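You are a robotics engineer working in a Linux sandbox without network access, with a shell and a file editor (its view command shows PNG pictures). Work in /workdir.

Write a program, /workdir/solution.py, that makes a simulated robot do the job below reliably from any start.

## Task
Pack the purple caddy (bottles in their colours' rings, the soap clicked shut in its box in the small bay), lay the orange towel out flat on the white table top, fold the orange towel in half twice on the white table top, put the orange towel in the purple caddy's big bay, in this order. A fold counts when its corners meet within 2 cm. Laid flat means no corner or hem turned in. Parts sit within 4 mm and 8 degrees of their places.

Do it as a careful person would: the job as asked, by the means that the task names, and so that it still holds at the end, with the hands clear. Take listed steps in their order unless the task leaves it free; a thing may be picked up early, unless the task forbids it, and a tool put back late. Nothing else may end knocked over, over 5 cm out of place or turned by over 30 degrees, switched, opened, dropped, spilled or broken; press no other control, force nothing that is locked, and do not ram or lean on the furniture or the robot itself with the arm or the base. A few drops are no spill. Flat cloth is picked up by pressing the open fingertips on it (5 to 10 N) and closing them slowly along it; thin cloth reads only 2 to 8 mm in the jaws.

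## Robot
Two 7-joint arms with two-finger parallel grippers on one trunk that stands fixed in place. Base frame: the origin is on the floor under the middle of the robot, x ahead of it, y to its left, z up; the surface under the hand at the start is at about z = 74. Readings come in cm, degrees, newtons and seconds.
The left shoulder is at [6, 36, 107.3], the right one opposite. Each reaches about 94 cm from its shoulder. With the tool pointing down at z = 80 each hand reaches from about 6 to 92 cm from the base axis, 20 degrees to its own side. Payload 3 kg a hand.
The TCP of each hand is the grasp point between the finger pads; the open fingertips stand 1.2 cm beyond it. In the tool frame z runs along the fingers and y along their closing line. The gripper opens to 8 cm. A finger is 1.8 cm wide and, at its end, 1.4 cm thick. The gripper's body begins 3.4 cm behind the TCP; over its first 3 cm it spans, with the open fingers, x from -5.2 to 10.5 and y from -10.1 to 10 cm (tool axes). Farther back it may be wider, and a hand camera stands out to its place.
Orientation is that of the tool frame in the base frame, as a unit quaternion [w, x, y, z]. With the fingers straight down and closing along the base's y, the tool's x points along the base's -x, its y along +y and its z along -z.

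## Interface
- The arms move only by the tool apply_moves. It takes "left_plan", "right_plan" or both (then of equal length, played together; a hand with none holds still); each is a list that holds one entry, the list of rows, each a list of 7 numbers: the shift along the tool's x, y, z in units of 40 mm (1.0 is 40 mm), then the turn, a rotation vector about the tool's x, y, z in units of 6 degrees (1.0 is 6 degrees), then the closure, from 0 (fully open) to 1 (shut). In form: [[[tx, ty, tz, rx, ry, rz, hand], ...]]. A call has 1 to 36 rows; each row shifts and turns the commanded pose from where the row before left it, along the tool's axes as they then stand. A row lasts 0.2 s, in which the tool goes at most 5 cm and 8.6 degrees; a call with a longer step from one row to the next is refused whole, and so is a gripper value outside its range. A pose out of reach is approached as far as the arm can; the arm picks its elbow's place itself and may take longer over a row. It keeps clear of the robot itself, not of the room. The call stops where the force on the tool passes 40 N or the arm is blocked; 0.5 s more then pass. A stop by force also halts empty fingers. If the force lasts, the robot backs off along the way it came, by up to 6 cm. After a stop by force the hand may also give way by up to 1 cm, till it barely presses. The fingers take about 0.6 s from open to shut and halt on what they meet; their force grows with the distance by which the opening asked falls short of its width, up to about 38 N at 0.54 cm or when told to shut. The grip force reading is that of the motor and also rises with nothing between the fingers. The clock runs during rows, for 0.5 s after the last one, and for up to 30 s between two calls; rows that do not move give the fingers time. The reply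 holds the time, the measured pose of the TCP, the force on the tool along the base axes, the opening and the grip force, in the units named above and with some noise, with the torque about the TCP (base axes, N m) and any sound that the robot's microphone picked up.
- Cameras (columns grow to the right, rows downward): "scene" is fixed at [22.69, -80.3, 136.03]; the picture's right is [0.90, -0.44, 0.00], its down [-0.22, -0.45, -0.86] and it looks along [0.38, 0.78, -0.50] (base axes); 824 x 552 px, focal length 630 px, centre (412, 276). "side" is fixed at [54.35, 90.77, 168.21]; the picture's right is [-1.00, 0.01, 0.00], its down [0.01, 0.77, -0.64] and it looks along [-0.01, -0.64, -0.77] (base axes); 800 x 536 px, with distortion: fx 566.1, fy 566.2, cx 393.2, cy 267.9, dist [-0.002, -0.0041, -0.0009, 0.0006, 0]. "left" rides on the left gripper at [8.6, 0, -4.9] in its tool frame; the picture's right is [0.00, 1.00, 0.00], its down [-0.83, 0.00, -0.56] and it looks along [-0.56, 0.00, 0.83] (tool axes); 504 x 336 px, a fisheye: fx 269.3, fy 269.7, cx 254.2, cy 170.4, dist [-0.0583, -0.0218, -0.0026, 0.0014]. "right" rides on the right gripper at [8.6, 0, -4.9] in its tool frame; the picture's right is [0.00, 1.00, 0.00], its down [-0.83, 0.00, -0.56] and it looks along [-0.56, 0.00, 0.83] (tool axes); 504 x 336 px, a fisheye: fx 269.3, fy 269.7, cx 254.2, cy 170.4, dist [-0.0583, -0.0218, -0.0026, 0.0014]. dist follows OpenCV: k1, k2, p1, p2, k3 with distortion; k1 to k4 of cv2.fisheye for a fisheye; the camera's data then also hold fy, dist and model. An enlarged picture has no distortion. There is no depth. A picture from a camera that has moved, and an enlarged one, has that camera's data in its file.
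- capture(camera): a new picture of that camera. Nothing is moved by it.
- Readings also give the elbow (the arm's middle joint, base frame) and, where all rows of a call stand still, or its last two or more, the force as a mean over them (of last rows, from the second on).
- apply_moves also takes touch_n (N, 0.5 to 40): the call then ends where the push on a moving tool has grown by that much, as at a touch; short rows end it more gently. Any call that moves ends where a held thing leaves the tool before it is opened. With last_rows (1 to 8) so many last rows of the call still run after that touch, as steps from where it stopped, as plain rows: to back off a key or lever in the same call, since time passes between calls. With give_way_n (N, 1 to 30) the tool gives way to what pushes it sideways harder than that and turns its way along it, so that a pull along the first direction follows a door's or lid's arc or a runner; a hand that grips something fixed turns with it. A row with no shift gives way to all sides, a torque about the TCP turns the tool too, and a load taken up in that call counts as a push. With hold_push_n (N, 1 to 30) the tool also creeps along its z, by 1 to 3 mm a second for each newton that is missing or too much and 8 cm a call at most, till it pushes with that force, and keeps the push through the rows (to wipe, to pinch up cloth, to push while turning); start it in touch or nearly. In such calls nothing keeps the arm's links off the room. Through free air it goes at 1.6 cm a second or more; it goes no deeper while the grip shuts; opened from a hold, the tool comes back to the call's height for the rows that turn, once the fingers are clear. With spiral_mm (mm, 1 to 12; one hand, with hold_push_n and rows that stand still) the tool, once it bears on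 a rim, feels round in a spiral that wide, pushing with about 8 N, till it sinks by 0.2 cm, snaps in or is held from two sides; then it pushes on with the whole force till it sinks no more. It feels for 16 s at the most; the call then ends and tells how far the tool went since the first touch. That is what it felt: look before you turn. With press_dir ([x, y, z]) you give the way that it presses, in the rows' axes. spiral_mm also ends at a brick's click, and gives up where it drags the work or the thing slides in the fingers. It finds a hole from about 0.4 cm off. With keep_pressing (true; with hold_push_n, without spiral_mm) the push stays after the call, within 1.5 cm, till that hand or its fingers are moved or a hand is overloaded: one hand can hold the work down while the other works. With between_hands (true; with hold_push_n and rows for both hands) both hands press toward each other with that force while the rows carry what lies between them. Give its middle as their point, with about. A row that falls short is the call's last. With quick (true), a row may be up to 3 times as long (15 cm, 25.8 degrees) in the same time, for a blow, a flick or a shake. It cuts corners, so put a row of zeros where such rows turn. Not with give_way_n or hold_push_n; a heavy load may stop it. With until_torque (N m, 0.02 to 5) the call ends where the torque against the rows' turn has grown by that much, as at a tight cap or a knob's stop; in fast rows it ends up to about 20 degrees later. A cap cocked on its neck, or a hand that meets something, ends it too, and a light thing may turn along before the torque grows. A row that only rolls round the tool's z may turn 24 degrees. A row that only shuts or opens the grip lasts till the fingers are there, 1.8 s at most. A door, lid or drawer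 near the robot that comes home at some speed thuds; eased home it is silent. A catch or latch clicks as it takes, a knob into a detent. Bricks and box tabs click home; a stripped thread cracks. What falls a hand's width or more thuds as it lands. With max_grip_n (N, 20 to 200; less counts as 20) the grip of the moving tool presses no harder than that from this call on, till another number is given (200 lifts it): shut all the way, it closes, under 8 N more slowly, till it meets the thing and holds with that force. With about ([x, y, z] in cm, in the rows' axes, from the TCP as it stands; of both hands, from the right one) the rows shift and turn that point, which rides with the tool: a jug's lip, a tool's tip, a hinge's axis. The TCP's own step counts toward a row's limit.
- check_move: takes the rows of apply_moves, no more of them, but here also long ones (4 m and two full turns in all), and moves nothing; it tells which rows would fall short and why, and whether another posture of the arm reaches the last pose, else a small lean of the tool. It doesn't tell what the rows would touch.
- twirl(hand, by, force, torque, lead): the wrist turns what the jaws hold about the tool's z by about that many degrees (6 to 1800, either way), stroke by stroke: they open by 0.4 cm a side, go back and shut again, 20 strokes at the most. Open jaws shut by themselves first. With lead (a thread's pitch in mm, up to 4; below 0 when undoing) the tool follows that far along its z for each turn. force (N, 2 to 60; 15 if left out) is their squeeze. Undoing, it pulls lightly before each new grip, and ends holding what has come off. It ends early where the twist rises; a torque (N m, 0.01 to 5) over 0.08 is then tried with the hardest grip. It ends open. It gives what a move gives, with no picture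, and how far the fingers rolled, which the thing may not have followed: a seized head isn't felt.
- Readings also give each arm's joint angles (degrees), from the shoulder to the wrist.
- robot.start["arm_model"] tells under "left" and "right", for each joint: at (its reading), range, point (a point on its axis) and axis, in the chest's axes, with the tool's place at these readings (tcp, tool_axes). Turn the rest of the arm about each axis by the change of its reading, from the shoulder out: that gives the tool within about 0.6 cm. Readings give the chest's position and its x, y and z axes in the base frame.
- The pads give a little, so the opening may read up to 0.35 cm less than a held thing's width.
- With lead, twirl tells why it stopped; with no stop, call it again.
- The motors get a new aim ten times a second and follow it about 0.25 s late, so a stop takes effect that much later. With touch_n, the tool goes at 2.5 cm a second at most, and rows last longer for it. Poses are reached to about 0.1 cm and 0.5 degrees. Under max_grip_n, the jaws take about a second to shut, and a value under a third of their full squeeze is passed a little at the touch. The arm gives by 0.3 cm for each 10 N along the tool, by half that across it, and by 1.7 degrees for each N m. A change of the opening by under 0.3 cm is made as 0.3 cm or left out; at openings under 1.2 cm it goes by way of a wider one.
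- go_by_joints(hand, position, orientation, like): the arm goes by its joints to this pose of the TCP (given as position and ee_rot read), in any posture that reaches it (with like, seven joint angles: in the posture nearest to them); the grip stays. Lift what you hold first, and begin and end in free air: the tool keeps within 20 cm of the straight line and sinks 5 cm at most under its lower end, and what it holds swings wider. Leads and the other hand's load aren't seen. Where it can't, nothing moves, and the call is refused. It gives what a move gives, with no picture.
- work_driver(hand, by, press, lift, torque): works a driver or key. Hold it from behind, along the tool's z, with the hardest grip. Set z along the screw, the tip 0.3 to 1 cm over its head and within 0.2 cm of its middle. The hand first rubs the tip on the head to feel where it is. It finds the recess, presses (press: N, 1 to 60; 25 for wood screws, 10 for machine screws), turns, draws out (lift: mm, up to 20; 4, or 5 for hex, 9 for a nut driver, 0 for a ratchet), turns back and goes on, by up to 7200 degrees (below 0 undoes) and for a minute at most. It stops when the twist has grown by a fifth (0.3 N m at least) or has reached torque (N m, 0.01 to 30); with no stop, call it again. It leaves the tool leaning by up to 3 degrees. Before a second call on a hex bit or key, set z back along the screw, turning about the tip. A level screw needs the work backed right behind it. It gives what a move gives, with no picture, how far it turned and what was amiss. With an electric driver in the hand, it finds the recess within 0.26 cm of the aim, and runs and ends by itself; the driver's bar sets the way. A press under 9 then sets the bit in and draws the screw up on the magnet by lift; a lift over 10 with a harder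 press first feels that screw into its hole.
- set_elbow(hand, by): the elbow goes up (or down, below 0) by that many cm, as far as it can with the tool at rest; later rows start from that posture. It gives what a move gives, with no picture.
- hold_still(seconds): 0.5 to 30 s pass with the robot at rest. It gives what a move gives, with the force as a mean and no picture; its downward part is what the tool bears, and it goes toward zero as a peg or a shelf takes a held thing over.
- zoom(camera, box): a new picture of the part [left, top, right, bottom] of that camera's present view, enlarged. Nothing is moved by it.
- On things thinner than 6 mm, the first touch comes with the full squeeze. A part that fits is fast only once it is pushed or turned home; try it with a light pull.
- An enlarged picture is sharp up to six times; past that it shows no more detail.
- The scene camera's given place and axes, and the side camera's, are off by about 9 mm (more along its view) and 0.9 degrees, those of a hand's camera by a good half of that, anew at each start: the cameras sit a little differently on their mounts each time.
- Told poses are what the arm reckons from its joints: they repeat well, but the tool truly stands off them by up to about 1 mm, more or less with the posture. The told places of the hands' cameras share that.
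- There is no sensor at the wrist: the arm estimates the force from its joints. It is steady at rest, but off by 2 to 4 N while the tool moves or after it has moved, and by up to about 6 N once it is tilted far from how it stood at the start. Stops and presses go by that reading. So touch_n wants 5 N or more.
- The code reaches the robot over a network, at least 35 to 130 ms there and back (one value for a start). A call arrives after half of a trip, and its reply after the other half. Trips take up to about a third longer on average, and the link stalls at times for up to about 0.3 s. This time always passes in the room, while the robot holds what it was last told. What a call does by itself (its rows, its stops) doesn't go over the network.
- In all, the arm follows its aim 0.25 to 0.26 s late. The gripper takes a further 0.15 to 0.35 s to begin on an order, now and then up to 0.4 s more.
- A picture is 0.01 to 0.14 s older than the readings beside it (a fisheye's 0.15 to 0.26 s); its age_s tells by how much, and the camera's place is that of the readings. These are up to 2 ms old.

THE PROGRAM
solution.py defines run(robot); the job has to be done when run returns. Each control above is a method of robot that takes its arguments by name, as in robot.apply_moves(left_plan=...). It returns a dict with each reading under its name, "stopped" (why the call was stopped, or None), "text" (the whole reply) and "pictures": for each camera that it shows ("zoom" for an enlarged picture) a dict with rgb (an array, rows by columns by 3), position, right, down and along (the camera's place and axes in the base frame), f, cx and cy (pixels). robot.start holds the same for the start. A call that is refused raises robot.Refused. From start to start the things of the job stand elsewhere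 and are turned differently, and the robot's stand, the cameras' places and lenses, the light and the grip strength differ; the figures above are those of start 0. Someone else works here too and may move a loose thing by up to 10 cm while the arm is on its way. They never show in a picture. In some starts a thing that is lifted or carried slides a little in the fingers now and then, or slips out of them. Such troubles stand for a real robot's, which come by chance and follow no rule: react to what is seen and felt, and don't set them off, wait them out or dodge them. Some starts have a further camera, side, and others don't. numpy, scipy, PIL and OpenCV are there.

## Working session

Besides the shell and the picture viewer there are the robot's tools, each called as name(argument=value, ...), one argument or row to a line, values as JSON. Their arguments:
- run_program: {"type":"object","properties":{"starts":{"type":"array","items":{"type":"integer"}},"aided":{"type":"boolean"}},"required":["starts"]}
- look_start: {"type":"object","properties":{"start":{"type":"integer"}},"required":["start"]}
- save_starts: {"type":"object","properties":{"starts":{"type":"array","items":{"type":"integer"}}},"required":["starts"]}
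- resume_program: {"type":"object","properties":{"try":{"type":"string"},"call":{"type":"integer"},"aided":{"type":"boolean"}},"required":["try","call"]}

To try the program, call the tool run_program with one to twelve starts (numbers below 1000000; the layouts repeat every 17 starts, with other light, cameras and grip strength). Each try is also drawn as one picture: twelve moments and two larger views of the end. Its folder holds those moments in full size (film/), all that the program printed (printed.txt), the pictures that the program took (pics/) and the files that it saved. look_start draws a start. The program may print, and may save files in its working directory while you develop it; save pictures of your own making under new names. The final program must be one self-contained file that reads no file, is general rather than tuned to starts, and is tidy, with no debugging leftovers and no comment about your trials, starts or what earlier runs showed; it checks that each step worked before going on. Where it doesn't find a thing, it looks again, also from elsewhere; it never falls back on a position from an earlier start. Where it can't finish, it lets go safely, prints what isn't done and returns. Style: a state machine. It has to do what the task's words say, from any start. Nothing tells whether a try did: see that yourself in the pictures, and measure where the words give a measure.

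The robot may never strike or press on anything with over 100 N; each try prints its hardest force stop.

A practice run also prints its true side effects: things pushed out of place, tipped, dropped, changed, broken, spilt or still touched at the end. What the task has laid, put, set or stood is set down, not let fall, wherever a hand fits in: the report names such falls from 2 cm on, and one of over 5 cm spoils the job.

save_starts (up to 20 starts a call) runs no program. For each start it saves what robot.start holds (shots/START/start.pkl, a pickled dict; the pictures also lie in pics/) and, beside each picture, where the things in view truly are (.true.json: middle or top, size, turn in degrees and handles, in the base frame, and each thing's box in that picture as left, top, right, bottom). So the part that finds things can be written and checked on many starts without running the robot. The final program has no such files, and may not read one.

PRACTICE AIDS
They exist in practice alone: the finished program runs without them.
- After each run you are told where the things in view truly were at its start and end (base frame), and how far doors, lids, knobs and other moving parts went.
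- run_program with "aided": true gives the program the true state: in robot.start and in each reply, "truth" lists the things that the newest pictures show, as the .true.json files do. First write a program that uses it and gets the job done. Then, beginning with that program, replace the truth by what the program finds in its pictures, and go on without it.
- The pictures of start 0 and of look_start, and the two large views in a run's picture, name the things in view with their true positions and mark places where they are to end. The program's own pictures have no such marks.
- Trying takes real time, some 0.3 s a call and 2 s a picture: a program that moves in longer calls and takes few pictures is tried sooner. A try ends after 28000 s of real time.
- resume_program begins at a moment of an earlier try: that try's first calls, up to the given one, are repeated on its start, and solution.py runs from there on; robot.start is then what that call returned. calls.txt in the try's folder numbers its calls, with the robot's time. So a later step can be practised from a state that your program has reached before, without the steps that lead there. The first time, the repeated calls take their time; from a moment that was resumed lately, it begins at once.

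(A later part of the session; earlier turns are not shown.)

```bash
cd /workdir; cat dev/core.py dev/view.py
```

```text
"""Pack the caddy, then spread, fold and stow the towel.

Lengths are in cm and angles in degrees, in the robot's base frame.
"""
from dataclasses import dataclass, field, replace

import cv2
import numpy as np
from scipy import ndimage
from scipy.optimize import least_squares
from scipy.spatial.transform import Rotation

HANDS = ("left", "right")
SIDE = {"left": 1.0, "right": -1.0}
OTHER = {"left": "right", "right": "left"}
SHOULDER = {h: np.array([6.0, 36.0 * SIDE[h], 107.3]) for h in HANDS}
TABLE_Z = 74.0
TIP = 1.2                    # the fingertips stand this far beyond the TCP
FULL_OPENING = 8.0
UP = np.array([0.0, 0.0, 1.0])
FINGERS_DOWN = np.diag([-1.0, 1.0, -1.0])


class Setback(Exception):
    """A step did not work; the state machine looks again and goes on from there."""


# ---------------------------------------------------------------- geometry

def unit(v):
    v = np.asarray(v, float)
    return v / max(np.linalg.norm(v), 1e-9)


def norm(v):
    return float(np.linalg.norm(v))


def heading(v):
    return float(np.degrees(np.arctan2(v[1], v[0])))


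def direction(angle):
    return np.array([np.cos(np.radians(angle)), np.sin(np.radians(angle))])


def wrap(angle, period=360.0):
    return (angle + period / 2) % period - period / 2


def at(xy, z):
    return np.array([xy[0], xy[1], z], float)


def turn(rotvec):
    return Rotation.from_rotvec(np.asarray(rotvec, float), degrees=True).as_matrix()


def turn_z(angle):
    return turn([0.0, 0.0, angle])


@dataclass(frozen=True)
class Pose:
    """A tool pose: place, turn about the vertical, and the way the fingertips lean."""
    p: np.ndarray
    yaw: float = 0.0
    lean: np.ndarray = field(default_factory=lambda: np.zeros(2))

    @property
    def R(self):
        return turn([self.lean[1], -self.lean[0], 0.0]) @ turn_z(self.yaw) @ FINGERS_DOWN

    @staticmethod
    def of(p, R):
        z = R[:, 2]
        lean = unit(z[:2]) * np.degrees(np.arctan2(norm(z[:2]), -z[2]))
        level = turn([lean[1], -lean[0], 0.0]).T @ R
        return Pose(np.array(p, float), heading(-level[:, 0]), lean)

    def moved(self, shift):
        return replace(self, p=self.p + shift)

    def raised(self, height):
        return self.moved(UP * height)

    def at_height(self, z):
        return replace(self, p=at(self.p, z))

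    def spun(self, angle):
        return Pose(self.p, self.yaw + angle, turn_z(angle)[:2, :2] @ self.lean)

    def toward(self, other, s):
        return Pose(self.p + s * (other.p - self.p), self.yaw + s * (other.yaw - self.yaw),
                    self.lean + s * (other.lean - self.lean))


def wrist_roll(hand, pose):
    """The tool's turn, counted from the middle of the last joint's range."""
    middle = heading(pose.p - 20.7 * pose.R[:, 2] - SHOULDER[hand]) - 45.0 * SIDE[hand]
    return wrap(pose.yaw - middle), middle


def unwound(hand, pose):
    roll, middle = wrist_roll(hand, pose)
    return replace(pose, yaw=middle + roll)


def reach_margin(hand, pose):
    """How easily the arm takes this pose, in cm; below zero it does not."""
    z = pose.R[:, 2]
    back = SHOULDER[hand] - (pose.p - 20.7 * z)
    along = back @ z
    span = np.hypot(norm(back - along * z) - 8.8, along)
    across_trunk = -SIDE[hand] * heading(-back)
    return min(70.5 - span, (span - 14.0) / 3.0, (68.0 - across_trunk) / 2.0, (160.0 - abs(wrist_roll(hand, pose)[0])) / 3.0)


def leaned_out(hand, p, yaw, least=2.0):
    """A pose at p for carrying cloth: fingers down, or leaned away from the shoulder to get there."""
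    away = unit((np.asarray(p) - SHOULDER[hand])[:2])
    poses = [Pose(np.array(p, float), yaw, away * angle) for angle in range(0, 50, 5)]
    return next((q for q in poses if reach_margin(hand, q) >= least), poses[-1])


# ------------------------------------------------------------------- robot

class Arm:
    """The joints of one arm, after the model that the robot gives of itself."""

    def __init__(self, hand, model, chest):
        self.hand, self.rest, self.limits = hand, np.array(model["at"]), np.array(model["range"])
        self.axes = np.array([unit(axis) for axis in model["axis"]])
        self.points = np.array(model["point"] + [model["tcp"]]) + chest
        self.tool = Rotation.from_matrix(np.array(model["tool_axes"]).T).as_matrix()

    def forward(self, joints):
        """The tool's place and axes, and their rates with the joints."""
        R, axes, points = np.eye(3), [], [self.points[0]]
        turns = turn(self.axes * (joints - self.rest)[:, None])
        for axis, step, link in zip(self.axes, turns, np.diff(self.points, axis=0)):
            axes.append(R @ axis)
            R = R @ step
            points.append(points[-1] + R @ link)
        rates = np.cross(axes, points[-1] - np.array(points[:-1]))
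        return points[-1], R @ self.tool, np.hstack([rates / 30.0, axes]).T

    def posture(self, pose):
        """Joint angles for this pose with the elbow up and the arm as little twisted as can be."""
        pose, side = unwound(self.hand, pose), SIDE[self.hand]
        azimuth = heading(pose.p - 20.7 * pose.R[:, 2] - SHOULDER[self.hand])
        joints = np.array([-side * azimuth, 20.0, 0.0, 110.0, 0.0, 50.0, side * (pose.yaw - azimuth)])
        twist = np.diag([0.0, 0.0, 0.01, 0.0, 0.01, 0.0, 0.0])
        for _ in range(25):
            p, R, rates = self.forward(joints)
            error = np.r_[(pose.p - p) / 30.0, Rotation.from_matrix(pose.R @ R.T).as_rotvec()]
            change = np.linalg.lstsq(np.vstack([rates, twist, 0.02 * np.eye(7)]),
                                     np.r_[error, -twist @ np.radians(joints), np.zeros(7)], rcond=None)[0]
            joints = joints + np.degrees(change) * min(1.0, 0.4 / max(abs(change).max(), 1e-9))
        return joints


class Rig:
    """The two arms, driven by poses instead of rows."""

    def __init__(self, robot):
        self.robot = robot
        self.state = dict(robot.start)
        self.opening = {h: FULL_OPENING if self.width(h) > 1.5 else 0.0 for h in HANDS}
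        self.aim = {h: self.pose(h) for h in HANDS}
        self.sounds = ""
        self.mounts = {h: np.zeros(6) for h in HANDS}
        self.arms = {h: Arm(h, robot.start["arm_model"][h], robot.start["chest position"]) for h in HANDS}

    def pose(self, hand):
        w, x, y, z = self.state[hand + "_ee_rot"]
        R = Rotation.from_quat([x, y, z, w]).as_matrix()
        return unwound(hand, Pose.of(self.state[hand + "_position"], R))

    def width(self, hand):
        return self.state[hand + "_gripper_width"]

    def joints(self, hand):
        return np.array(self.state[hand + "_joint angles"])

    def force(self, hand):
        return np.array(self.state[hand + "_force"])

    def note(self, reply):
        self.state.update(reply)
        self.sounds += " ".join(line for line in reply["text"].lower().splitlines() if line.startswith("heard"))
        return reply

    def row(self, hand, a, b):
        Ra = a.R
        spin = Rotation.from_matrix(Ra.T @ b.R).as_rotvec(degrees=True)
        closure = 1.0 - self.opening[hand] / FULL_OPENING
        return [float(v) for v in (*(Ra.T @ (b.p - a.p) / 4.0), *(spin / 6.0), closure)]

    def play(self, plans, **options):
        """Runs the rows; returns why they stopped early, or None."""
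        for first in range(0, len(next(iter(plans.values()))), 36):
            rows = {h + "_plan": [plan[first:first + 36]] for h, plan in plans.items()}
            reply = self.note(self.robot.apply_moves(**rows, **options))
            if reply["stopped"]:
                return reply["stopped"]
        return None

    def move(self, paths, step=4.5, **options):
        """Leads each hand through its poses, all hands in step."""
        paths = {h: [unwound(h, q) for q in (path if isinstance(path, list) else [path])]
                 for h, path in paths.items()}
        now = {h: self.aim[h] for h in paths}
        plans = {h: [] for h in paths}
        for k in range(len(next(iter(paths.values())))):
            count = max(max(norm(path[k].p - now[h].p) / step,
                            np.hypot(path[k].yaw - now[h].yaw, norm(path[k].lean - now[h].lean)) / 8.0)
                        for h, path in paths.items())
            count = max(1, int(np.ceil(count)))
            for h, path in paths.items():
                line = [now[h].toward(path[k], i / count) for i in range(count + 1)]
                plans[h] += [self.row(h, a, b) for a, b in zip(line, line[1:])]
                now[h] = path[k]
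        stopped = self.play(plans, **options)
        for h in paths:
            reached = self.pose(h)
            arrived = not stopped and norm(reached.p - now[h].p) < 0.6
            self.aim[h] = now[h] if arrived and "hold_push_n" not in options else reached
        return stopped

    def go(self, paths, step=4.5, **options):
        """A move through free air that has to arrive."""
        stopped = self.move(paths, step, **options)
        for h, path in paths.items():
            goal = path[-1] if isinstance(path, list) else path
            if stopped or norm(self.pose(h).p - goal.p) > 1.5:
                raise Setback(f"the {h} hand did not get to {np.round(goal.p, 1)}: {stopped}")

    def untwist(self, hand, tolerance=20.0):
        """Brings the arm, which winds up on its ways, back to its plain posture. Only in free air."""
        pose = self.aim[hand]
        plain = self.arms[hand].posture(pose)
        if abs(plain - self.joints(hand)).max() > tolerance:
            x, y, z, w = Rotation.from_matrix(pose.R).as_quat()
            try:
                self.note(self.robot.go_by_joints(hand=hand, position=pose.p.tolist(),
                                                  orientation=[w, x, y, z], like=plain.tolist()))
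            except self.robot.Refused as refusal:
                print(f"the {hand} arm keeps its posture: {refusal}")

    def settle(self, hand, goal):
        """Takes out what is left between the tool and its goal."""
        for _ in range(2):
            error = goal.p - self.pose(hand).p
            if norm(error) < 0.04:
                break
            self.move({hand: replace(goal, p=self.aim[hand].p + error)})

    def grip(self, openings, rows=1, **options):
        """Drives the jaws to these openings, spread over so many rows."""
        plans = {}
        for h, opening in openings.items():
            steps = np.linspace(self.opening[h] if opening < self.opening[h] else self.width(h),
                                opening, rows + 1)[1:].clip(0.0, FULL_OPENING)
            plans[h] = [[0.0] * 6 + [float(1.0 - w / FULL_OPENING)] for w in steps]
            self.opening[h] = opening
        self.play(plans, **options)

    def wait(self, seconds):
        self.note(self.robot.hold_still(seconds=seconds))

    def look(self, hand):
        """A picture from this hand's camera, taken once the arm has come to rest."""
        self.wait(0.5)
        picture = self.note(self.robot.capture(camera=hand))["pictures"][hand]
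        return View(picture, self.mounts[hand], self.width(hand))


# ---------------------------------------------------------------- pictures

# colour: middle hue, spread of hue, least saturation
COLOURS = {"orange": (27, 11, 0.36), "pink": (333, 23, 0.17), "yellow": (52, 13, 0.22),
           "purple": (257, 25, 0.17), "green": (170, 22, 0.25), "red": (3, 12, 0.38)}


class View:
    """One picture with its camera. `mount` corrects the camera's told place and axes;
    `opening` is that of the fingers which stand in a hand's picture."""

    def __init__(self, picture, mount=np.zeros(6), opening=None):
        self.opening = opening
        self.focal = np.array([picture["f"], picture.get("fy", picture["f"])], float)
        self.centre = np.array([picture["cx"], picture["cy"]], float)
        self.fisheye = np.array(picture["dist"][:4]) if picture.get("model") == "fisheye" else None
        axes = np.array([picture["right"], picture["down"], picture["along"]], float).T
        self.told = np.array(picture["position"], float), Rotation.from_matrix(axes).as_matrix()
        self.remount(mount)
        smooth = cv2.GaussianBlur(picture["rgb"].astype(np.float32), (0, 0), 0.7)
        self.rgb = smooth / self.tint(picture["rgb"]).astype(np.float32)

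    def remount(self, mount):
        self.p = self.told[0] + self.told[1] @ mount[:3]
        self.R = self.told[1] @ turn(mount[3:])

    @staticmethod
    def tint(rgb):
        """The colour cast of the picture's bright greys, which are mostly the table."""
        pixels = cv2.blur(rgb, (5, 5))[::3, ::3].reshape(-1, 3).astype(float)
        top = pixels.max(axis=1)
        grey = pixels[(np.ptp(pixels, axis=1) < 0.22 * top) & (top < 250) & (top > 40)]
        if len(grey) < 50:
            return np.ones(3)
        grey = grey[grey.sum(axis=1) >= np.median(grey.sum(axis=1))]
        return np.median(grey / grey.mean(axis=1, keepdims=True), axis=0)

    def local(self, points):
        return (np.asarray(points, float) - self.p) @ self.R

    def project(self, points):
        """The pixels of these points of the room, and which of them are in sight."""
        local = self.local(points)
        slopes = local[..., :2] / np.maximum(local[..., 2:], 1e-3)
        seen = local[..., 2] > 1.0
        if self.opening is not None:
            between_fingers = (abs(slopes[..., 0]) < (self.opening - 1.2) / 19.0) & (slopes[..., 1] < 0.5)
            seen &= between_fingers | (slopes[..., 1] < 0.28)
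        if self.fisheye is not None:
            radius = np.maximum(np.linalg.norm(slopes, axis=-1, keepdims=True), 1e-9)
            angle = np.arctan(radius)
            slopes = slopes / radius * angle * np.polyval(np.r_[self.fisheye[::-1], 1.0], angle ** 2)
            seen &= angle[..., 0] < 1.0
        pixels = slopes * self.focal + self.centre
        return pixels, seen & ((pixels > 1.0) & (pixels < np.array(self.rgb.shape[1::-1]) - 2.0)).all(axis=-1)


class Chart:
    """What one view shows of a plane, laid out as a grid of cells between two corners."""

    def __init__(self, view, low, high, cell=0.2, origin=UP * TABLE_Z, axes=np.eye(3)):
        self.view, self.low, self.cell, self.origin, self.axes = view, np.array(low, float), cell, origin, axes
        x, y = np.meshgrid(np.arange(low[0], high[0], cell), np.arange(low[1], high[1], cell), indexing="ij")
        self.xy = np.stack([x, y], axis=-1)
        pixels, self.seen = view.project(self.points(self.xy))
        self.seen[[0, -1]] = self.seen[:, [0, -1]] = False
        self.rgb = cv2.remap(view.rgb, pixels.clip(-9.0, 9999.0).astype(np.float32), None, cv2.INTER_LINEAR)
        self.hue, self.saturation, self.brightness = cv2.split(cv2.cvtColor(self.rgb, cv2.COLOR_RGB2HSV))

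    @staticmethod
    def facing(view, centre, radius):
        """The chart round a point, square to the line of sight."""
        back = unit(view.p - centre)
        across = unit(np.cross(view.R[:, 1], back))
        cell = max(norm(view.p - centre) / view.focal[0] / 1.3, radius / 250.0)
        return Chart(view, [-radius] * 2, [radius] * 2, cell, centre, np.array([across, np.cross(back, across), back]))

    def points(self, xy):
        return self.origin + xy @ self.axes[:2]

    def cast(self, points):
        """Where these points of the room show on the chart."""
        eye, rays = self.axes @ (self.view.p - self.origin), (points - self.view.p) @ self.axes.T
        return eye[:2] - rays[..., :2] * eye[2] / np.minimum(rays[..., 2:], -0.1)

    def disc(self, radius):
        size = 2 * max(1, int(round(radius / self.cell))) + 1
        return cv2.getStructuringElement(cv2.MORPH_ELLIPSE, (size, size))

    def grown(self, mask, radius):
        """The mask with its border moved out by that radius, and by one cell at least."""
        distance = cv2.distanceTransform((~mask).astype(np.uint8), cv2.DIST_L2, cv2.DIST_MASK_PRECISE)
        return distance <= max(1.2, radius / self.cell)

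    def mask(self, colour, speck=0.2):
        middle, spread, least = COLOURS[colour]
        mask = (abs(wrap(self.hue - middle)) < spread) & (self.saturation > least) & (self.brightness > 15)
        return self.grown(~self.grown(~(mask & self.seen), speck), speck)

    def parts(self, mask, gap, least):
        """The mask's parts of at least that area, largest first; gaps up to that width are bridged."""
        labels, count = ndimage.label(self.grown(mask, gap / 2))
        areas = np.bincount(labels[mask], minlength=count + 1) * self.cell ** 2
        return [mask & (labels == k) for k in np.argsort(-areas) if k and areas[k] >= least]

    def cells(self, xy):
        index = np.round((np.asarray(xy) - self.low) / self.cell).astype(int)
        return tuple(np.moveaxis(index.clip(0, np.array(self.seen.shape) - 1), -1, 0))

    def border(self, mask):
        contours, _ = cv2.findContours(mask.astype(np.uint8), cv2.RETR_EXTERNAL, cv2.CHAIN_APPROX_NONE)
        return np.concatenate(contours)[:, 0, ::-1] * self.cell + self.low

    def inside(self, xy):
        """The cells within the convex hull of these points of the chart."""
        corners = np.round((xy - self.low) / self.cell).clip(-3e4, 3e4).astype(np.int32)[:, ::-1]
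        mask = np.zeros(self.seen.shape, np.uint8)
        return cv2.fillConvexPoly(mask, cv2.convexHull(np.ascontiguousarray(corners)), 1) > 0


BEARINGS = direction(np.arange(0.0, 360.0, 7.5))


class Outline:
    """A patch of a chart as the planes through the camera that touch it, one for each bearing.
    Bearings where the patch is cut off, or where the body `cover` may hide it, are left out."""

    def __init__(self, chart, mask, cover=None):
        self.view = chart.view
        border = chart.border(mask)
        reach = border @ BEARINGS
        cut = chart.grown(~chart.seen, 0.25 + chart.cell)[chart.cells(border)]
        extent = reach.max(axis=0)
        whole = reach[cut].max(axis=0, initial=-np.inf) < extent - 0.3
        self.whole = whole.mean()
        if cover is not None:
            whole &= (chart.cast(cover) @ BEARINGS).max(axis=0) < extent - 0.3
        bearings = BEARINGS.T[whole]
        tips = border[reach.argmax(axis=0)[whole]] + 0.4 * chart.cell * bearings
        normals = np.cross(chart.points(tips) - self.view.p, bearings @ [[0, 1], [-1, 0]] @ chart.axes[:2])
        self.normals = normals / np.linalg.norm(normals, axis=1, keepdims=True) @ self.view.R
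        self.weight = 20.0 / max(20.0, norm(chart.origin - self.view.p))

    def misfit(self, points):
        """By how much the body with these points passes the outline, weighted for distance."""
        return self.weight * (self.view.local(points) @ self.normals.T).max(axis=0)
```

```bash
cd /workdir; cat dev/things.py dev/plan.py
```

```text
# ------------------------------------------------------------ rigid things

def solid(*slices):
    """Points round a body given as rounded rectangles: height, from x, to x, half width, corner radius."""
    arcs = direction(np.arange(7.5, 360.0, 15.0)).T
    return np.concatenate([np.column_stack([np.where(arcs[:, 0] > 0, x1 - r, x0 + r) + r * arcs[:, 0],
                                            np.sign(arcs[:, 1]) * (half - r) + r * arcs[:, 1],
                                            np.full(len(arcs), z)]) for z, x0, x1, half, r in slices])


def even(*slices):
    """A solid whose slices lie evenly round its axis: height, half length, half width, corner radius."""
    return solid(*[(z, -length, length, width, r) for z, length, width, r in slices])


def turned(*slices):
    """A round solid: height, radius."""
    return even(*[(z, r, r, r) for z, r in slices])


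@dataclass(frozen=True, eq=False)
class Thing:
    """A rigid thing and how it lies. Its origin is the middle of its foot, its x runs along it."""
    name: str
    colour: str
    body: np.ndarray                 # points round the part that has this colour
    hold: float = 0.0                # the TCP's height over the foot when it is gripped
    cap: np.ndarray = None           # points round a part of another colour
    p: np.ndarray = field(default_factory=lambda: UP * TABLE_Z)
    R: np.ndarray = field(default_factory=lambda: np.eye(3))

    def place(self, points):
        return np.asarray(points, float) @ self.R.T + self.p

    @property
    def points(self):
        return self.place(self.body)

    @property
    def hull(self):
        return self.points if self.cap is None else self.place(np.vstack([self.body, self.cap]))

    @property
    def size(self):
        return np.ptp(self.body, axis=0)

    @property
    def centre(self):
        return self.place(UP * self.size[2] / 2)

    @property
    def yaw(self):
        return heading(self.R[:, 0])

    @property
    def upright(self):
        return self.R[2, 2] > 0.999

    def standing(self, p, yaw):
        return replace(self, p=np.array(p, float), R=turn_z(yaw))

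    def lying(self, centre, yaw):
        """The thing on its side with its top toward that heading."""
        R = turn_z(yaw) @ turn([0.0, 90.0, 0.0])
        return replace(self, p=centre - R[:, 2] * self.size[2] / 2, R=R)

    def nudged(self, twist):
        """The thing shifted by twist[:3] and turned about its centre by twist[3:]."""
        spin, centre = turn(twist[3:]), self.centre
        return replace(self, p=centre + twist[:3] + spin @ (self.p - centre), R=spin @ self.R)


BOTTLE_BODY = turned((0.0, 1.8), (0.3, 1.97), (7.75, 1.97), (8.6, 1.6))
BOTTLE_CAP = turned((8.6, 1.3), (11.0, 1.3))
BOTTLE_LABEL = 5.7           # a height at which the pale label covers the bottle
BOTTLES = [Thing(colour + " bottle", colour, BOTTLE_BODY, 8.15, BOTTLE_CAP) for colour in ("red", "green")]
SOAP = Thing("soap", "yellow", even((0.0, 2.55, 1.5, 0.6), (0.66, 3.27, 1.78, 0.86),
                                    (2.87, 3.27, 1.78, 0.86), (3.4, 2.9, 1.2, 0.25)), 3.25)
BOX = Thing("soap box", "pink", even((0.0, 3.94, 2.32, 0.58), (3.6, 4.03, 2.46, 0.64)), 3.0)
LID = Thing("lid", "pink", even((0.0, 4.27, 2.79, 0.68), (2.31, 4.27, 2.79, 0.68), (2.6, 4.12, 2.5, 0.6)), 2.2)
SOAP_SEAT, LID_SEAT = 1.2, 3.2       # heights of the soap and of the shut lid over the box's foot
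SHUT_BOX = replace(BOX, body=np.vstack([BOX.body, LID.body + UP * LID_SEAT]), hold=4.5)
CADDY = Thing("caddy", "purple", solid((0.0, -19.71, 19.71, 11.28, 0.72), (3.14, -19.99, 19.99, 11.46, 1.32),
                                       (5.8, -12.75, 17.06, 11.54, 0.05), (5.8, 19.4, 19.81, 10.37, 0.05)))
CADDY_PARTS = [solid((3.14, -20.0, -12.75, 11.5, 1.0)), solid((0.5, -12.75, 20.0, 11.5, 1.0)),
               solid((5.8, 19.4, 19.8, 11.5, 0.05))] + [
    solid((5.8, -12.75, 19.8, 0.2, 0.05)) + [0.0, y, 0.0] for y in (-11.35, 11.35)]
RING_RADIUS, RING_HEIGHT = 2.3, 2.35
RING = turned((0.0, 2.48), (RING_HEIGHT, 2.48))
RING_PLACES = np.array([[-16.38, -1.87, 0.5], [-16.37, -8.02, 0.5]])
SMALL_BAY, BIG_BAY = np.array([-16.4, 6.25, 0.5]), np.array([3.4, 0.0, 0.5])

ANY_WAY = np.diag([1.0, 1.0, 1.0, 10.0, 10.0, 10.0])
ON_TABLE = ANY_WAY[:, [0, 1, 5]]         # the ways that a standing thing moves


def outlines(view, thing, reach, hiders=()):
    """The outlines of the patches in the thing's colour within reach of where it should show, nearest first."""
    if not view.project(thing.points)[1].any():
        return []
    distance, radius = norm(view.p - thing.centre), norm(thing.size) / 2
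    chart = Chart.facing(view, thing.centre, min(1.25 * radius + reach, 2.5 * distance))
    for other in hiders:
        if view.project(other.hull)[1].any():
            chart.seen &= ~chart.grown(chart.inside(chart.cast(other.hull)), 0.3)
    expected = chart.inside(chart.cast(thing.points))
    chart.seen &= chart.grown(expected, reach)
    gap = 0.7 if thing.cap is None else 4.5
    parts = chart.parts(chart.mask(thing.colour, 0.0), gap, 0.08 * expected.sum() * chart.cell ** 2)
    parts.sort(key=lambda part: -(part & expected).sum())
    found = [Outline(chart, part, None if thing.cap is None else thing.place(thing.cap)) for part in parts]
    return [outline for outline in found if len(outline.normals) >= 8]


def robust_fit(misfit, start):
    rough = least_squares(misfit, start, loss="soft_l1", f_scale=0.15, max_nfev=15)
    return least_squares(misfit, rough.x, loss="cauchy", f_scale=0.1, max_nfev=10)


def fitted(thing, seen, ways=ON_TABLE):
    """The thing moved in these ways to where it fits the outlines best, and the mean misfit that is left."""
    def misfit(amounts):
        points = thing.nudged(ways @ amounts).points
        return np.concatenate([outline.misfit(points) for outline in seen] + [0.02 * amounts])
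    fit = robust_fit(misfit, np.zeros(ways.shape[1]))
    return thing.nudged(ways @ fit.x), float(np.minimum(abs(fit.fun[:-len(fit.x)]), 0.6).mean())


def fitted_any_way_round(thing, seen):
    turns = (0.0,) if thing.cap is not None else (0.0, 60.0, 120.0)
    return min((fitted(thing.nudged(np.r_[np.zeros(5), angle]), seen) for angle in turns), key=lambda fit: fit[1])


def fitted_however_it_lies(make, centre, views, hiders):
    """The thing near that point in any pose that these views agree on, or None."""
    guesses = [make.standing(at(centre, TABLE_Z), yaw) for yaw in (0.0, 60.0, 120.0)]
    if make.cap is not None:
        guesses = [make.lying(at(centre, TABLE_Z + 2.0), yaw) for yaw in (0.0, 60.0, 120.0)] + guesses[:1]

    def refitted(thing, reach):
        seen = [outline for view in views for outline in outlines(view, thing, reach, hiders)[:1]]
        return fitted(thing, seen, ANY_WAY) if len(seen) > 1 else (thing, np.inf)
    thing, _ = min((refitted(guess, 7.0) for guess in guesses), key=lambda fit: fit[1])
    if make.cap is not None:
        axis = thing.R[:, 2]
        labelled, plain = (np.mean([saturation_at(view, thing, height) for view in views])
                           for height in (BOTTLE_LABEL, thing.size[2] - BOTTLE_LABEL))
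        axis = axis * np.sign(axis[2] if abs(axis[2]) > 0.8 else plain - labelled)
        R = turn_z(heading(axis)) @ turn([0.0, np.degrees(np.arccos(axis[2].clip(-1.0, 1.0))), 0.0])
        thing = replace(thing, p=thing.centre - axis * thing.size[2] / 2, R=R)
    thing, misfit = refitted(thing, 2.0)
    log('   free fit', thing.name, thing.centre, thing.R[:, 2], misfit)  # DBG
    if thing.R[2, 2] > 0.99 and abs(thing.p[2] - TABLE_Z) < 0.8:
        thing = thing.standing(at(thing.centre, TABLE_Z), thing.yaw)
    return thing if misfit < 0.13 else None


def saturation_at(view, bottle, height):
    """How strong the colour is on the side of the bottle that faces the camera."""
    axis, point = bottle.R[:, 2], bottle.place(UP * height)
    facing = unit(np.cross(axis, np.cross(view.p - point, axis)))
    chart = Chart.facing(view, point + facing * bottle.size[0] / 2, 0.6)
    return float(np.median(chart.saturation))


def calibrated(sightings):
    """The mount of one camera and the things' poses, fitted together to the outlines that it took of them."""
    things = list(sightings)
    views = {outline.view for seen in sightings.values() for outline in seen}

    def moved(values):
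        return [thing.nudged(ON_TABLE @ amounts) for thing, amounts in zip(things, values[6:].reshape(-1, 3))]

    def misfit(values):
        for view in views:
            view.remount(values[:6])
        points = [thing.points for thing in moved(values)]
        return np.concatenate([outline.misfit(body) for thing, body in zip(things, points)
                               for outline in sightings[thing]] + [0.2 * values[:6], 0.02 * values[6:]])
    fit = robust_fit(misfit, np.zeros(6 + 3 * len(things)))
    left = misfit(fit.x)[:-len(fit.x)]
    return fit.x[:6], moved(fit.x), float(np.minimum(abs(left), 0.6).mean())


def unevenness(view, thing):
    """How much the brightness varies across the thing: a hollow shows more than a smooth top."""
    chart = Chart.facing(view, thing.centre, norm(thing.size))
    face = ~chart.grown(~chart.inside(chart.cast(thing.points)), 0.6) & chart.seen
    shade = np.log(cv2.GaussianBlur(chart.brightness, (0, 0), 0.15 / chart.cell) + 5.0)
    return float(np.hypot(*np.gradient(shade, chart.cell))[face].mean()) if face.any() else 0.0


def table_edge(charts, axis, side, low, high):
    """Where the bright table top ends beyond the rectangle low..high, along one axis and to one side."""
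    grid = np.moveaxis(charts[0].xy, axis, 0)[::side]
    places, beside = grid[2:-2, 0, axis], grid[0, :, 1 - axis]
    abreast = (beside > low[1 - axis]) & (beside < high[1 - axis])
    shades = [np.where(chart.seen & (chart.saturation < 0.45), np.log(chart.brightness + 5.0), np.nan)
              for chart in charts]
    shades = np.hstack([np.moveaxis(shade, axis, 0)[::side, abreast] for shade in shades])
    steps = shades[:-4] - shades[4:]
    start = high[axis] if side > 0 else low[axis]
    known = (np.isfinite(steps).sum(axis=1) * charts[0].cell > 15.0) & (side * places > side * start)
    if not known.any():
        return start
    places, drop = places[known], np.nanmedian(steps[known], axis=1)
    edges = np.flatnonzero((drop > 0.2) & (drop >= ndimage.maximum_filter1d(drop, 7)))
    return float(places[edges[0]] if len(edges) else places[-1])


def table_round(views, caddy):
    """The near right and the far left corner of the table top that the caddy stands on."""
    low, high = caddy.points[:, :2].min(axis=0) - 2.0, caddy.points[:, :2].max(axis=0) + 2.0
    charts = [Chart(view, low - [20.0, 5.0], high + [35.0, 85.0], 0.3) for view in views]
    high[1] = table_edge(charts, 1, 1, low, high)
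    return (np.array([table_edge(charts, 0, -1, low, high), low[1]]),
            np.array([table_edge(charts, 0, 1, low, high), high[1]]))


def candidates(views, makes, low, high, hiders=()):
    """Where things of one colour stand between two corners, best first, each with the view that shows it."""
    found, area = [], makes[0].size[0] * makes[0].size[1]
    for view in views:
        chart = Chart(view, low - 6.0, high + 6.0, 0.3, UP * (TABLE_Z + makes[0].size[2] / 2))
        for other in hiders:
            chart.seen &= ~chart.grown(chart.inside(chart.cast(other.hull)), 0.5)
        for part in chart.parts(chart.mask(makes[0].colour), 0.6 if makes[0].cap is None else 4.5, 0.3 * area)[:4]:
            for make in makes:
                guess = make.standing(at(chart.xy[part].mean(axis=0), TABLE_Z), 0.0)
                for outline in outlines(view, guess, 0.3 * norm(make.size) + 2.0, hiders)[:1]:
                    thing, misfit = fitted_any_way_round(guess, [outline])
                    misfit /= outline.weight * (1.0 + norm(make.size) / 40.0)
                    if misfit < 0.2 and outline.whole > 0.3 and (thing.p[:2] > low).all() and (thing.p[:2] < high).all():
                        found.append((misfit + 0.3 * (1.0 - outline.whole), thing, view))
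    best = []
    for _, thing, view in sorted(found, key=lambda entry: entry[0]):
        if all(norm(thing.p - other.p) > 4.5 for other, _ in best):
            best.append((thing, view))
    return best


def ring_at(view, colour, expected, reach):
    """The middle of the ring's top within reach of that point, and how much of the ring shows."""
    chart = Chart(view, expected[:2] - reach - 3.0, expected[:2] + reach + 3.0, 0.05, UP * expected[2])
    radius = np.hypot(*np.mgrid[-2.8:2.81:0.05, -2.8:2.81:0.05])
    circle = np.exp(-((radius - RING_RADIUS) / 0.15) ** 2)
    mask = chart.mask(colour, 0.05).astype(np.float32)
    share, strength = (cv2.filter2D(image, -1, circle / circle.sum(), borderType=cv2.BORDER_CONSTANT)
                       for image in (mask, mask * np.sqrt(chart.brightness)))
    peak = np.unravel_index(strength.argmax(), strength.shape)
    return at(chart.xy[peak], expected[2]), float(share[peak])


# ---------------------------------------------------------------- planning

def lattice(*axes):
    return np.stack(np.meshgrid(*axes, indexing="ij"), axis=-1).reshape(-1, len(axes))


HAND_BODY = np.vstack([lattice([-3.4, 0.0, 3.4], np.linspace(-10.3, 10.3, 13), [-3.4]),
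                       lattice(np.linspace(-5.4, 10.7, 10), [-2.0, 0.0, 2.0], [-3.4]),
                       lattice([-5.5, 0.0, 5.5], [-5.5, 0.0, 5.5], [-9.0, -15.0, -21.0, -27.0])])


def hand_points(pose, opening):
    """Points over the hand and the wrist."""
    fingers = [lattice([-0.9, 0.9], [side * (opening / 2 + y) for side in (-1, 1) for y in (0.0, thick)], [z])
               for z, thick in ((TIP, 1.4), (-1.0, 2.0), (-3.0, 3.0))]
    return np.vstack([HAND_BODY] + fingers) @ pose.R.T + pose.p


class Obstacles:
    """Upright prisms round the given clouds of points, the table under them and the room to its left."""

    def __init__(self, clouds, left_edge):
        self.extents = np.array([(cloud[:, :2] @ BEARINGS).max(axis=0) for cloud in clouds])
        self.tops = np.array([cloud[:, 2].max() for cloud in clouds])
        self.left_edge = left_edge

    def beside(self, points):
        """How far each point is from each prism, as seen from above."""
        return ((points[:, :2] @ BEARINGS)[:, None] - self.extents).max(axis=2)

    def ground(self, points, radius):
        """The greatest height of anything within that radius of each point."""
        return np.where(self.beside(points) < radius, self.tops, TABLE_Z).max(axis=1)

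    def clearance(self, points):
        gap = np.maximum(self.beside(points), points[:, 2:] - self.tops).min()
        return min(gap, points[:, 2].min() - TABLE_Z + 0.6, self.left_edge + 3.5 - points[:, 1].max())


PITCHES = (0.0, -10.0, 10.0, -20.0, 20.0, -30.0, 30.0, -40.0)
RIGHTING_PITCHES = (0.0, -20.0, 20.0, -40.0, -70.0, -80.0)


def open_for(thing):
    return min(FULL_OPENING, thing.size[1] + 1.7)


def open_from(thing):
    return min(FULL_OPENING, thing.size[1] + 1.1)


def holds(hand, thing, pitch):
    """The poses of the tool round the thing that have this pitch against its axis."""
    point = thing.place(UP * (thing.hold if abs(pitch) < 45.0 else 6.0))
    for spin in np.arange(0.0, 360.0, 180.0 if thing.cap is None else 15.0):
        R = thing.R @ turn_z(spin) @ turn([0.0, -pitch, 0.0]) @ FINGERS_DOWN
        inward = unit(R[:2, 2]) @ unit((SHOULDER[hand] - point)[:2])
        if abs(R[2, 1]) < 0.55 and R[2, 2] < (-0.1 if inward > 0.6 else -0.7):
            yield unwound(hand, Pose.of(point, R))


def best_hold(hand, thing, pitch, opening, obstacles):
    """The best pose of the hand round the thing with that pitch and its score, which is below zero if there is none."""
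    best = (-1.0, None)
    for pose in holds(hand, thing, pitch):
        reach = min(reach_margin(hand, pose), reach_margin(hand, pose.at_height(92.0)), 4.0)
        if reach > 0.0:
            room = min(obstacles.clearance(hand_points(pose, opening)) - 0.2, 1.5)
            score = min(reach, 9.0 * room) + 0.1 * (reach + room)
            score = max(score - 0.002 * abs(wrist_roll(hand, pose)[0]) - 5.0 * abs(pose.R[2, 1]), 0.01)
            if room > 0.0 and score > best[0]:
                best = (score, pose)
    return best


@dataclass(frozen=True)
class Transfer:
    """How one hand takes a thing and sets it down as `goal`."""
    hand: str
    take: Pose
    put: Pose
    goal: Thing
    score: float


def best_transfer(thing, goal, round_thing, round_goal, pitches=PITCHES):
    """The best way for one hand to bring the thing to its goal, or None."""
    options = []
    for hand in HANDS:
        for pitch in pitches:
            takes, take = best_hold(hand, thing, pitch, open_for(thing), round_thing)
            puts, put = best_hold(hand, goal, pitch, open_from(thing), round_goal) if takes > 0 else (-1.0, None)
            if puts > 0:
                score = min(takes, puts) + 0.1 * (takes + puts) - 0.06 * min(norm(take.lean), norm(put.lean))
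                options.append(Transfer(hand, take, put, goal, score))
    return max(options, key=lambda option: option.score, default=None)


def arc(hand, start, end, count=6):
    """Poses from start to end that keep their distance from the shoulder."""
    start, end = unwound(hand, start), unwound(hand, end)
    spokes = [(pose.p - SHOULDER[hand])[:2] for pose in (start, end)]
    poses = []
    for s in np.linspace(0.0, 1.0, count + 1):
        pose = start.toward(end, s)
        spoke = direction(np.interp(s, [0, 1], [heading(v) for v in spokes])) * np.interp(s, [0, 1], [norm(v) for v in spokes])
        poses.append(replace(pose, p=at(SHOULDER[hand][:2] + spoke, pose.p[2])))
    return poses


def cheapest_way(places, tolls, start, end):
    """The smoothed way over a grid of places from start to end on which length and tolls come to the least."""
    steps = np.hypot(*np.mgrid[-1:2, -1:2])
    first, last = (np.unravel_index(np.linalg.norm(places - xy, axis=2).argmin(), tolls.shape) for xy in (start, end))
    left = np.full(tolls.shape, 1e6)
    for _ in range(2 * sum(tolls.shape)):
        left[last] = 0.0
        left = np.minimum(left, ndimage.grey_erosion(left, structure=-steps, mode="nearest") + tolls)
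    left, cells = np.pad(left, 1, constant_values=1e6), [first]
    while cells[-1] != last:
        i, j = cells[-1]
        ahead = np.where(steps > 0, left[i:i + 3, j:j + 3] + steps, np.inf)
        cells.append(tuple(np.add((i - 1, j - 1), np.unravel_index(ahead.argmin(), (3, 3)))))
    way = np.array([start] + [places[cell] for cell in cells[1:-1]] + [end])
    way[1:-1] = ndimage.gaussian_filter1d(way, 1.0, axis=0, mode="nearest")[1:-1]
    return way


@dataclass(frozen=True)
class Load:
    """A thing in a hand, kept in the tool's frame."""
    thing: Thing

    @staticmethod
    def of(thing, pose):
        return Load(replace(thing, p=pose.R.T @ (thing.p - pose.p), R=pose.R.T @ thing.R))

    def at(self, pose):
        return replace(self.thing, p=pose.R @ self.thing.p + pose.p, R=pose.R @ self.thing.R)

    def pose_for(self, goal, near):
        """The tool pose close to `near` in which the thing lies as the goal does, or as its like."""
        spin = heading(goal.R.T @ self.at(near).R[:, 0])
        R = goal.R @ turn_z(spin if goal.cap is not None else 180.0 * round(spin / 180.0)) @ self.thing.R.T
        return Pose.of(goal.p - R @ self.thing.p, R)
```

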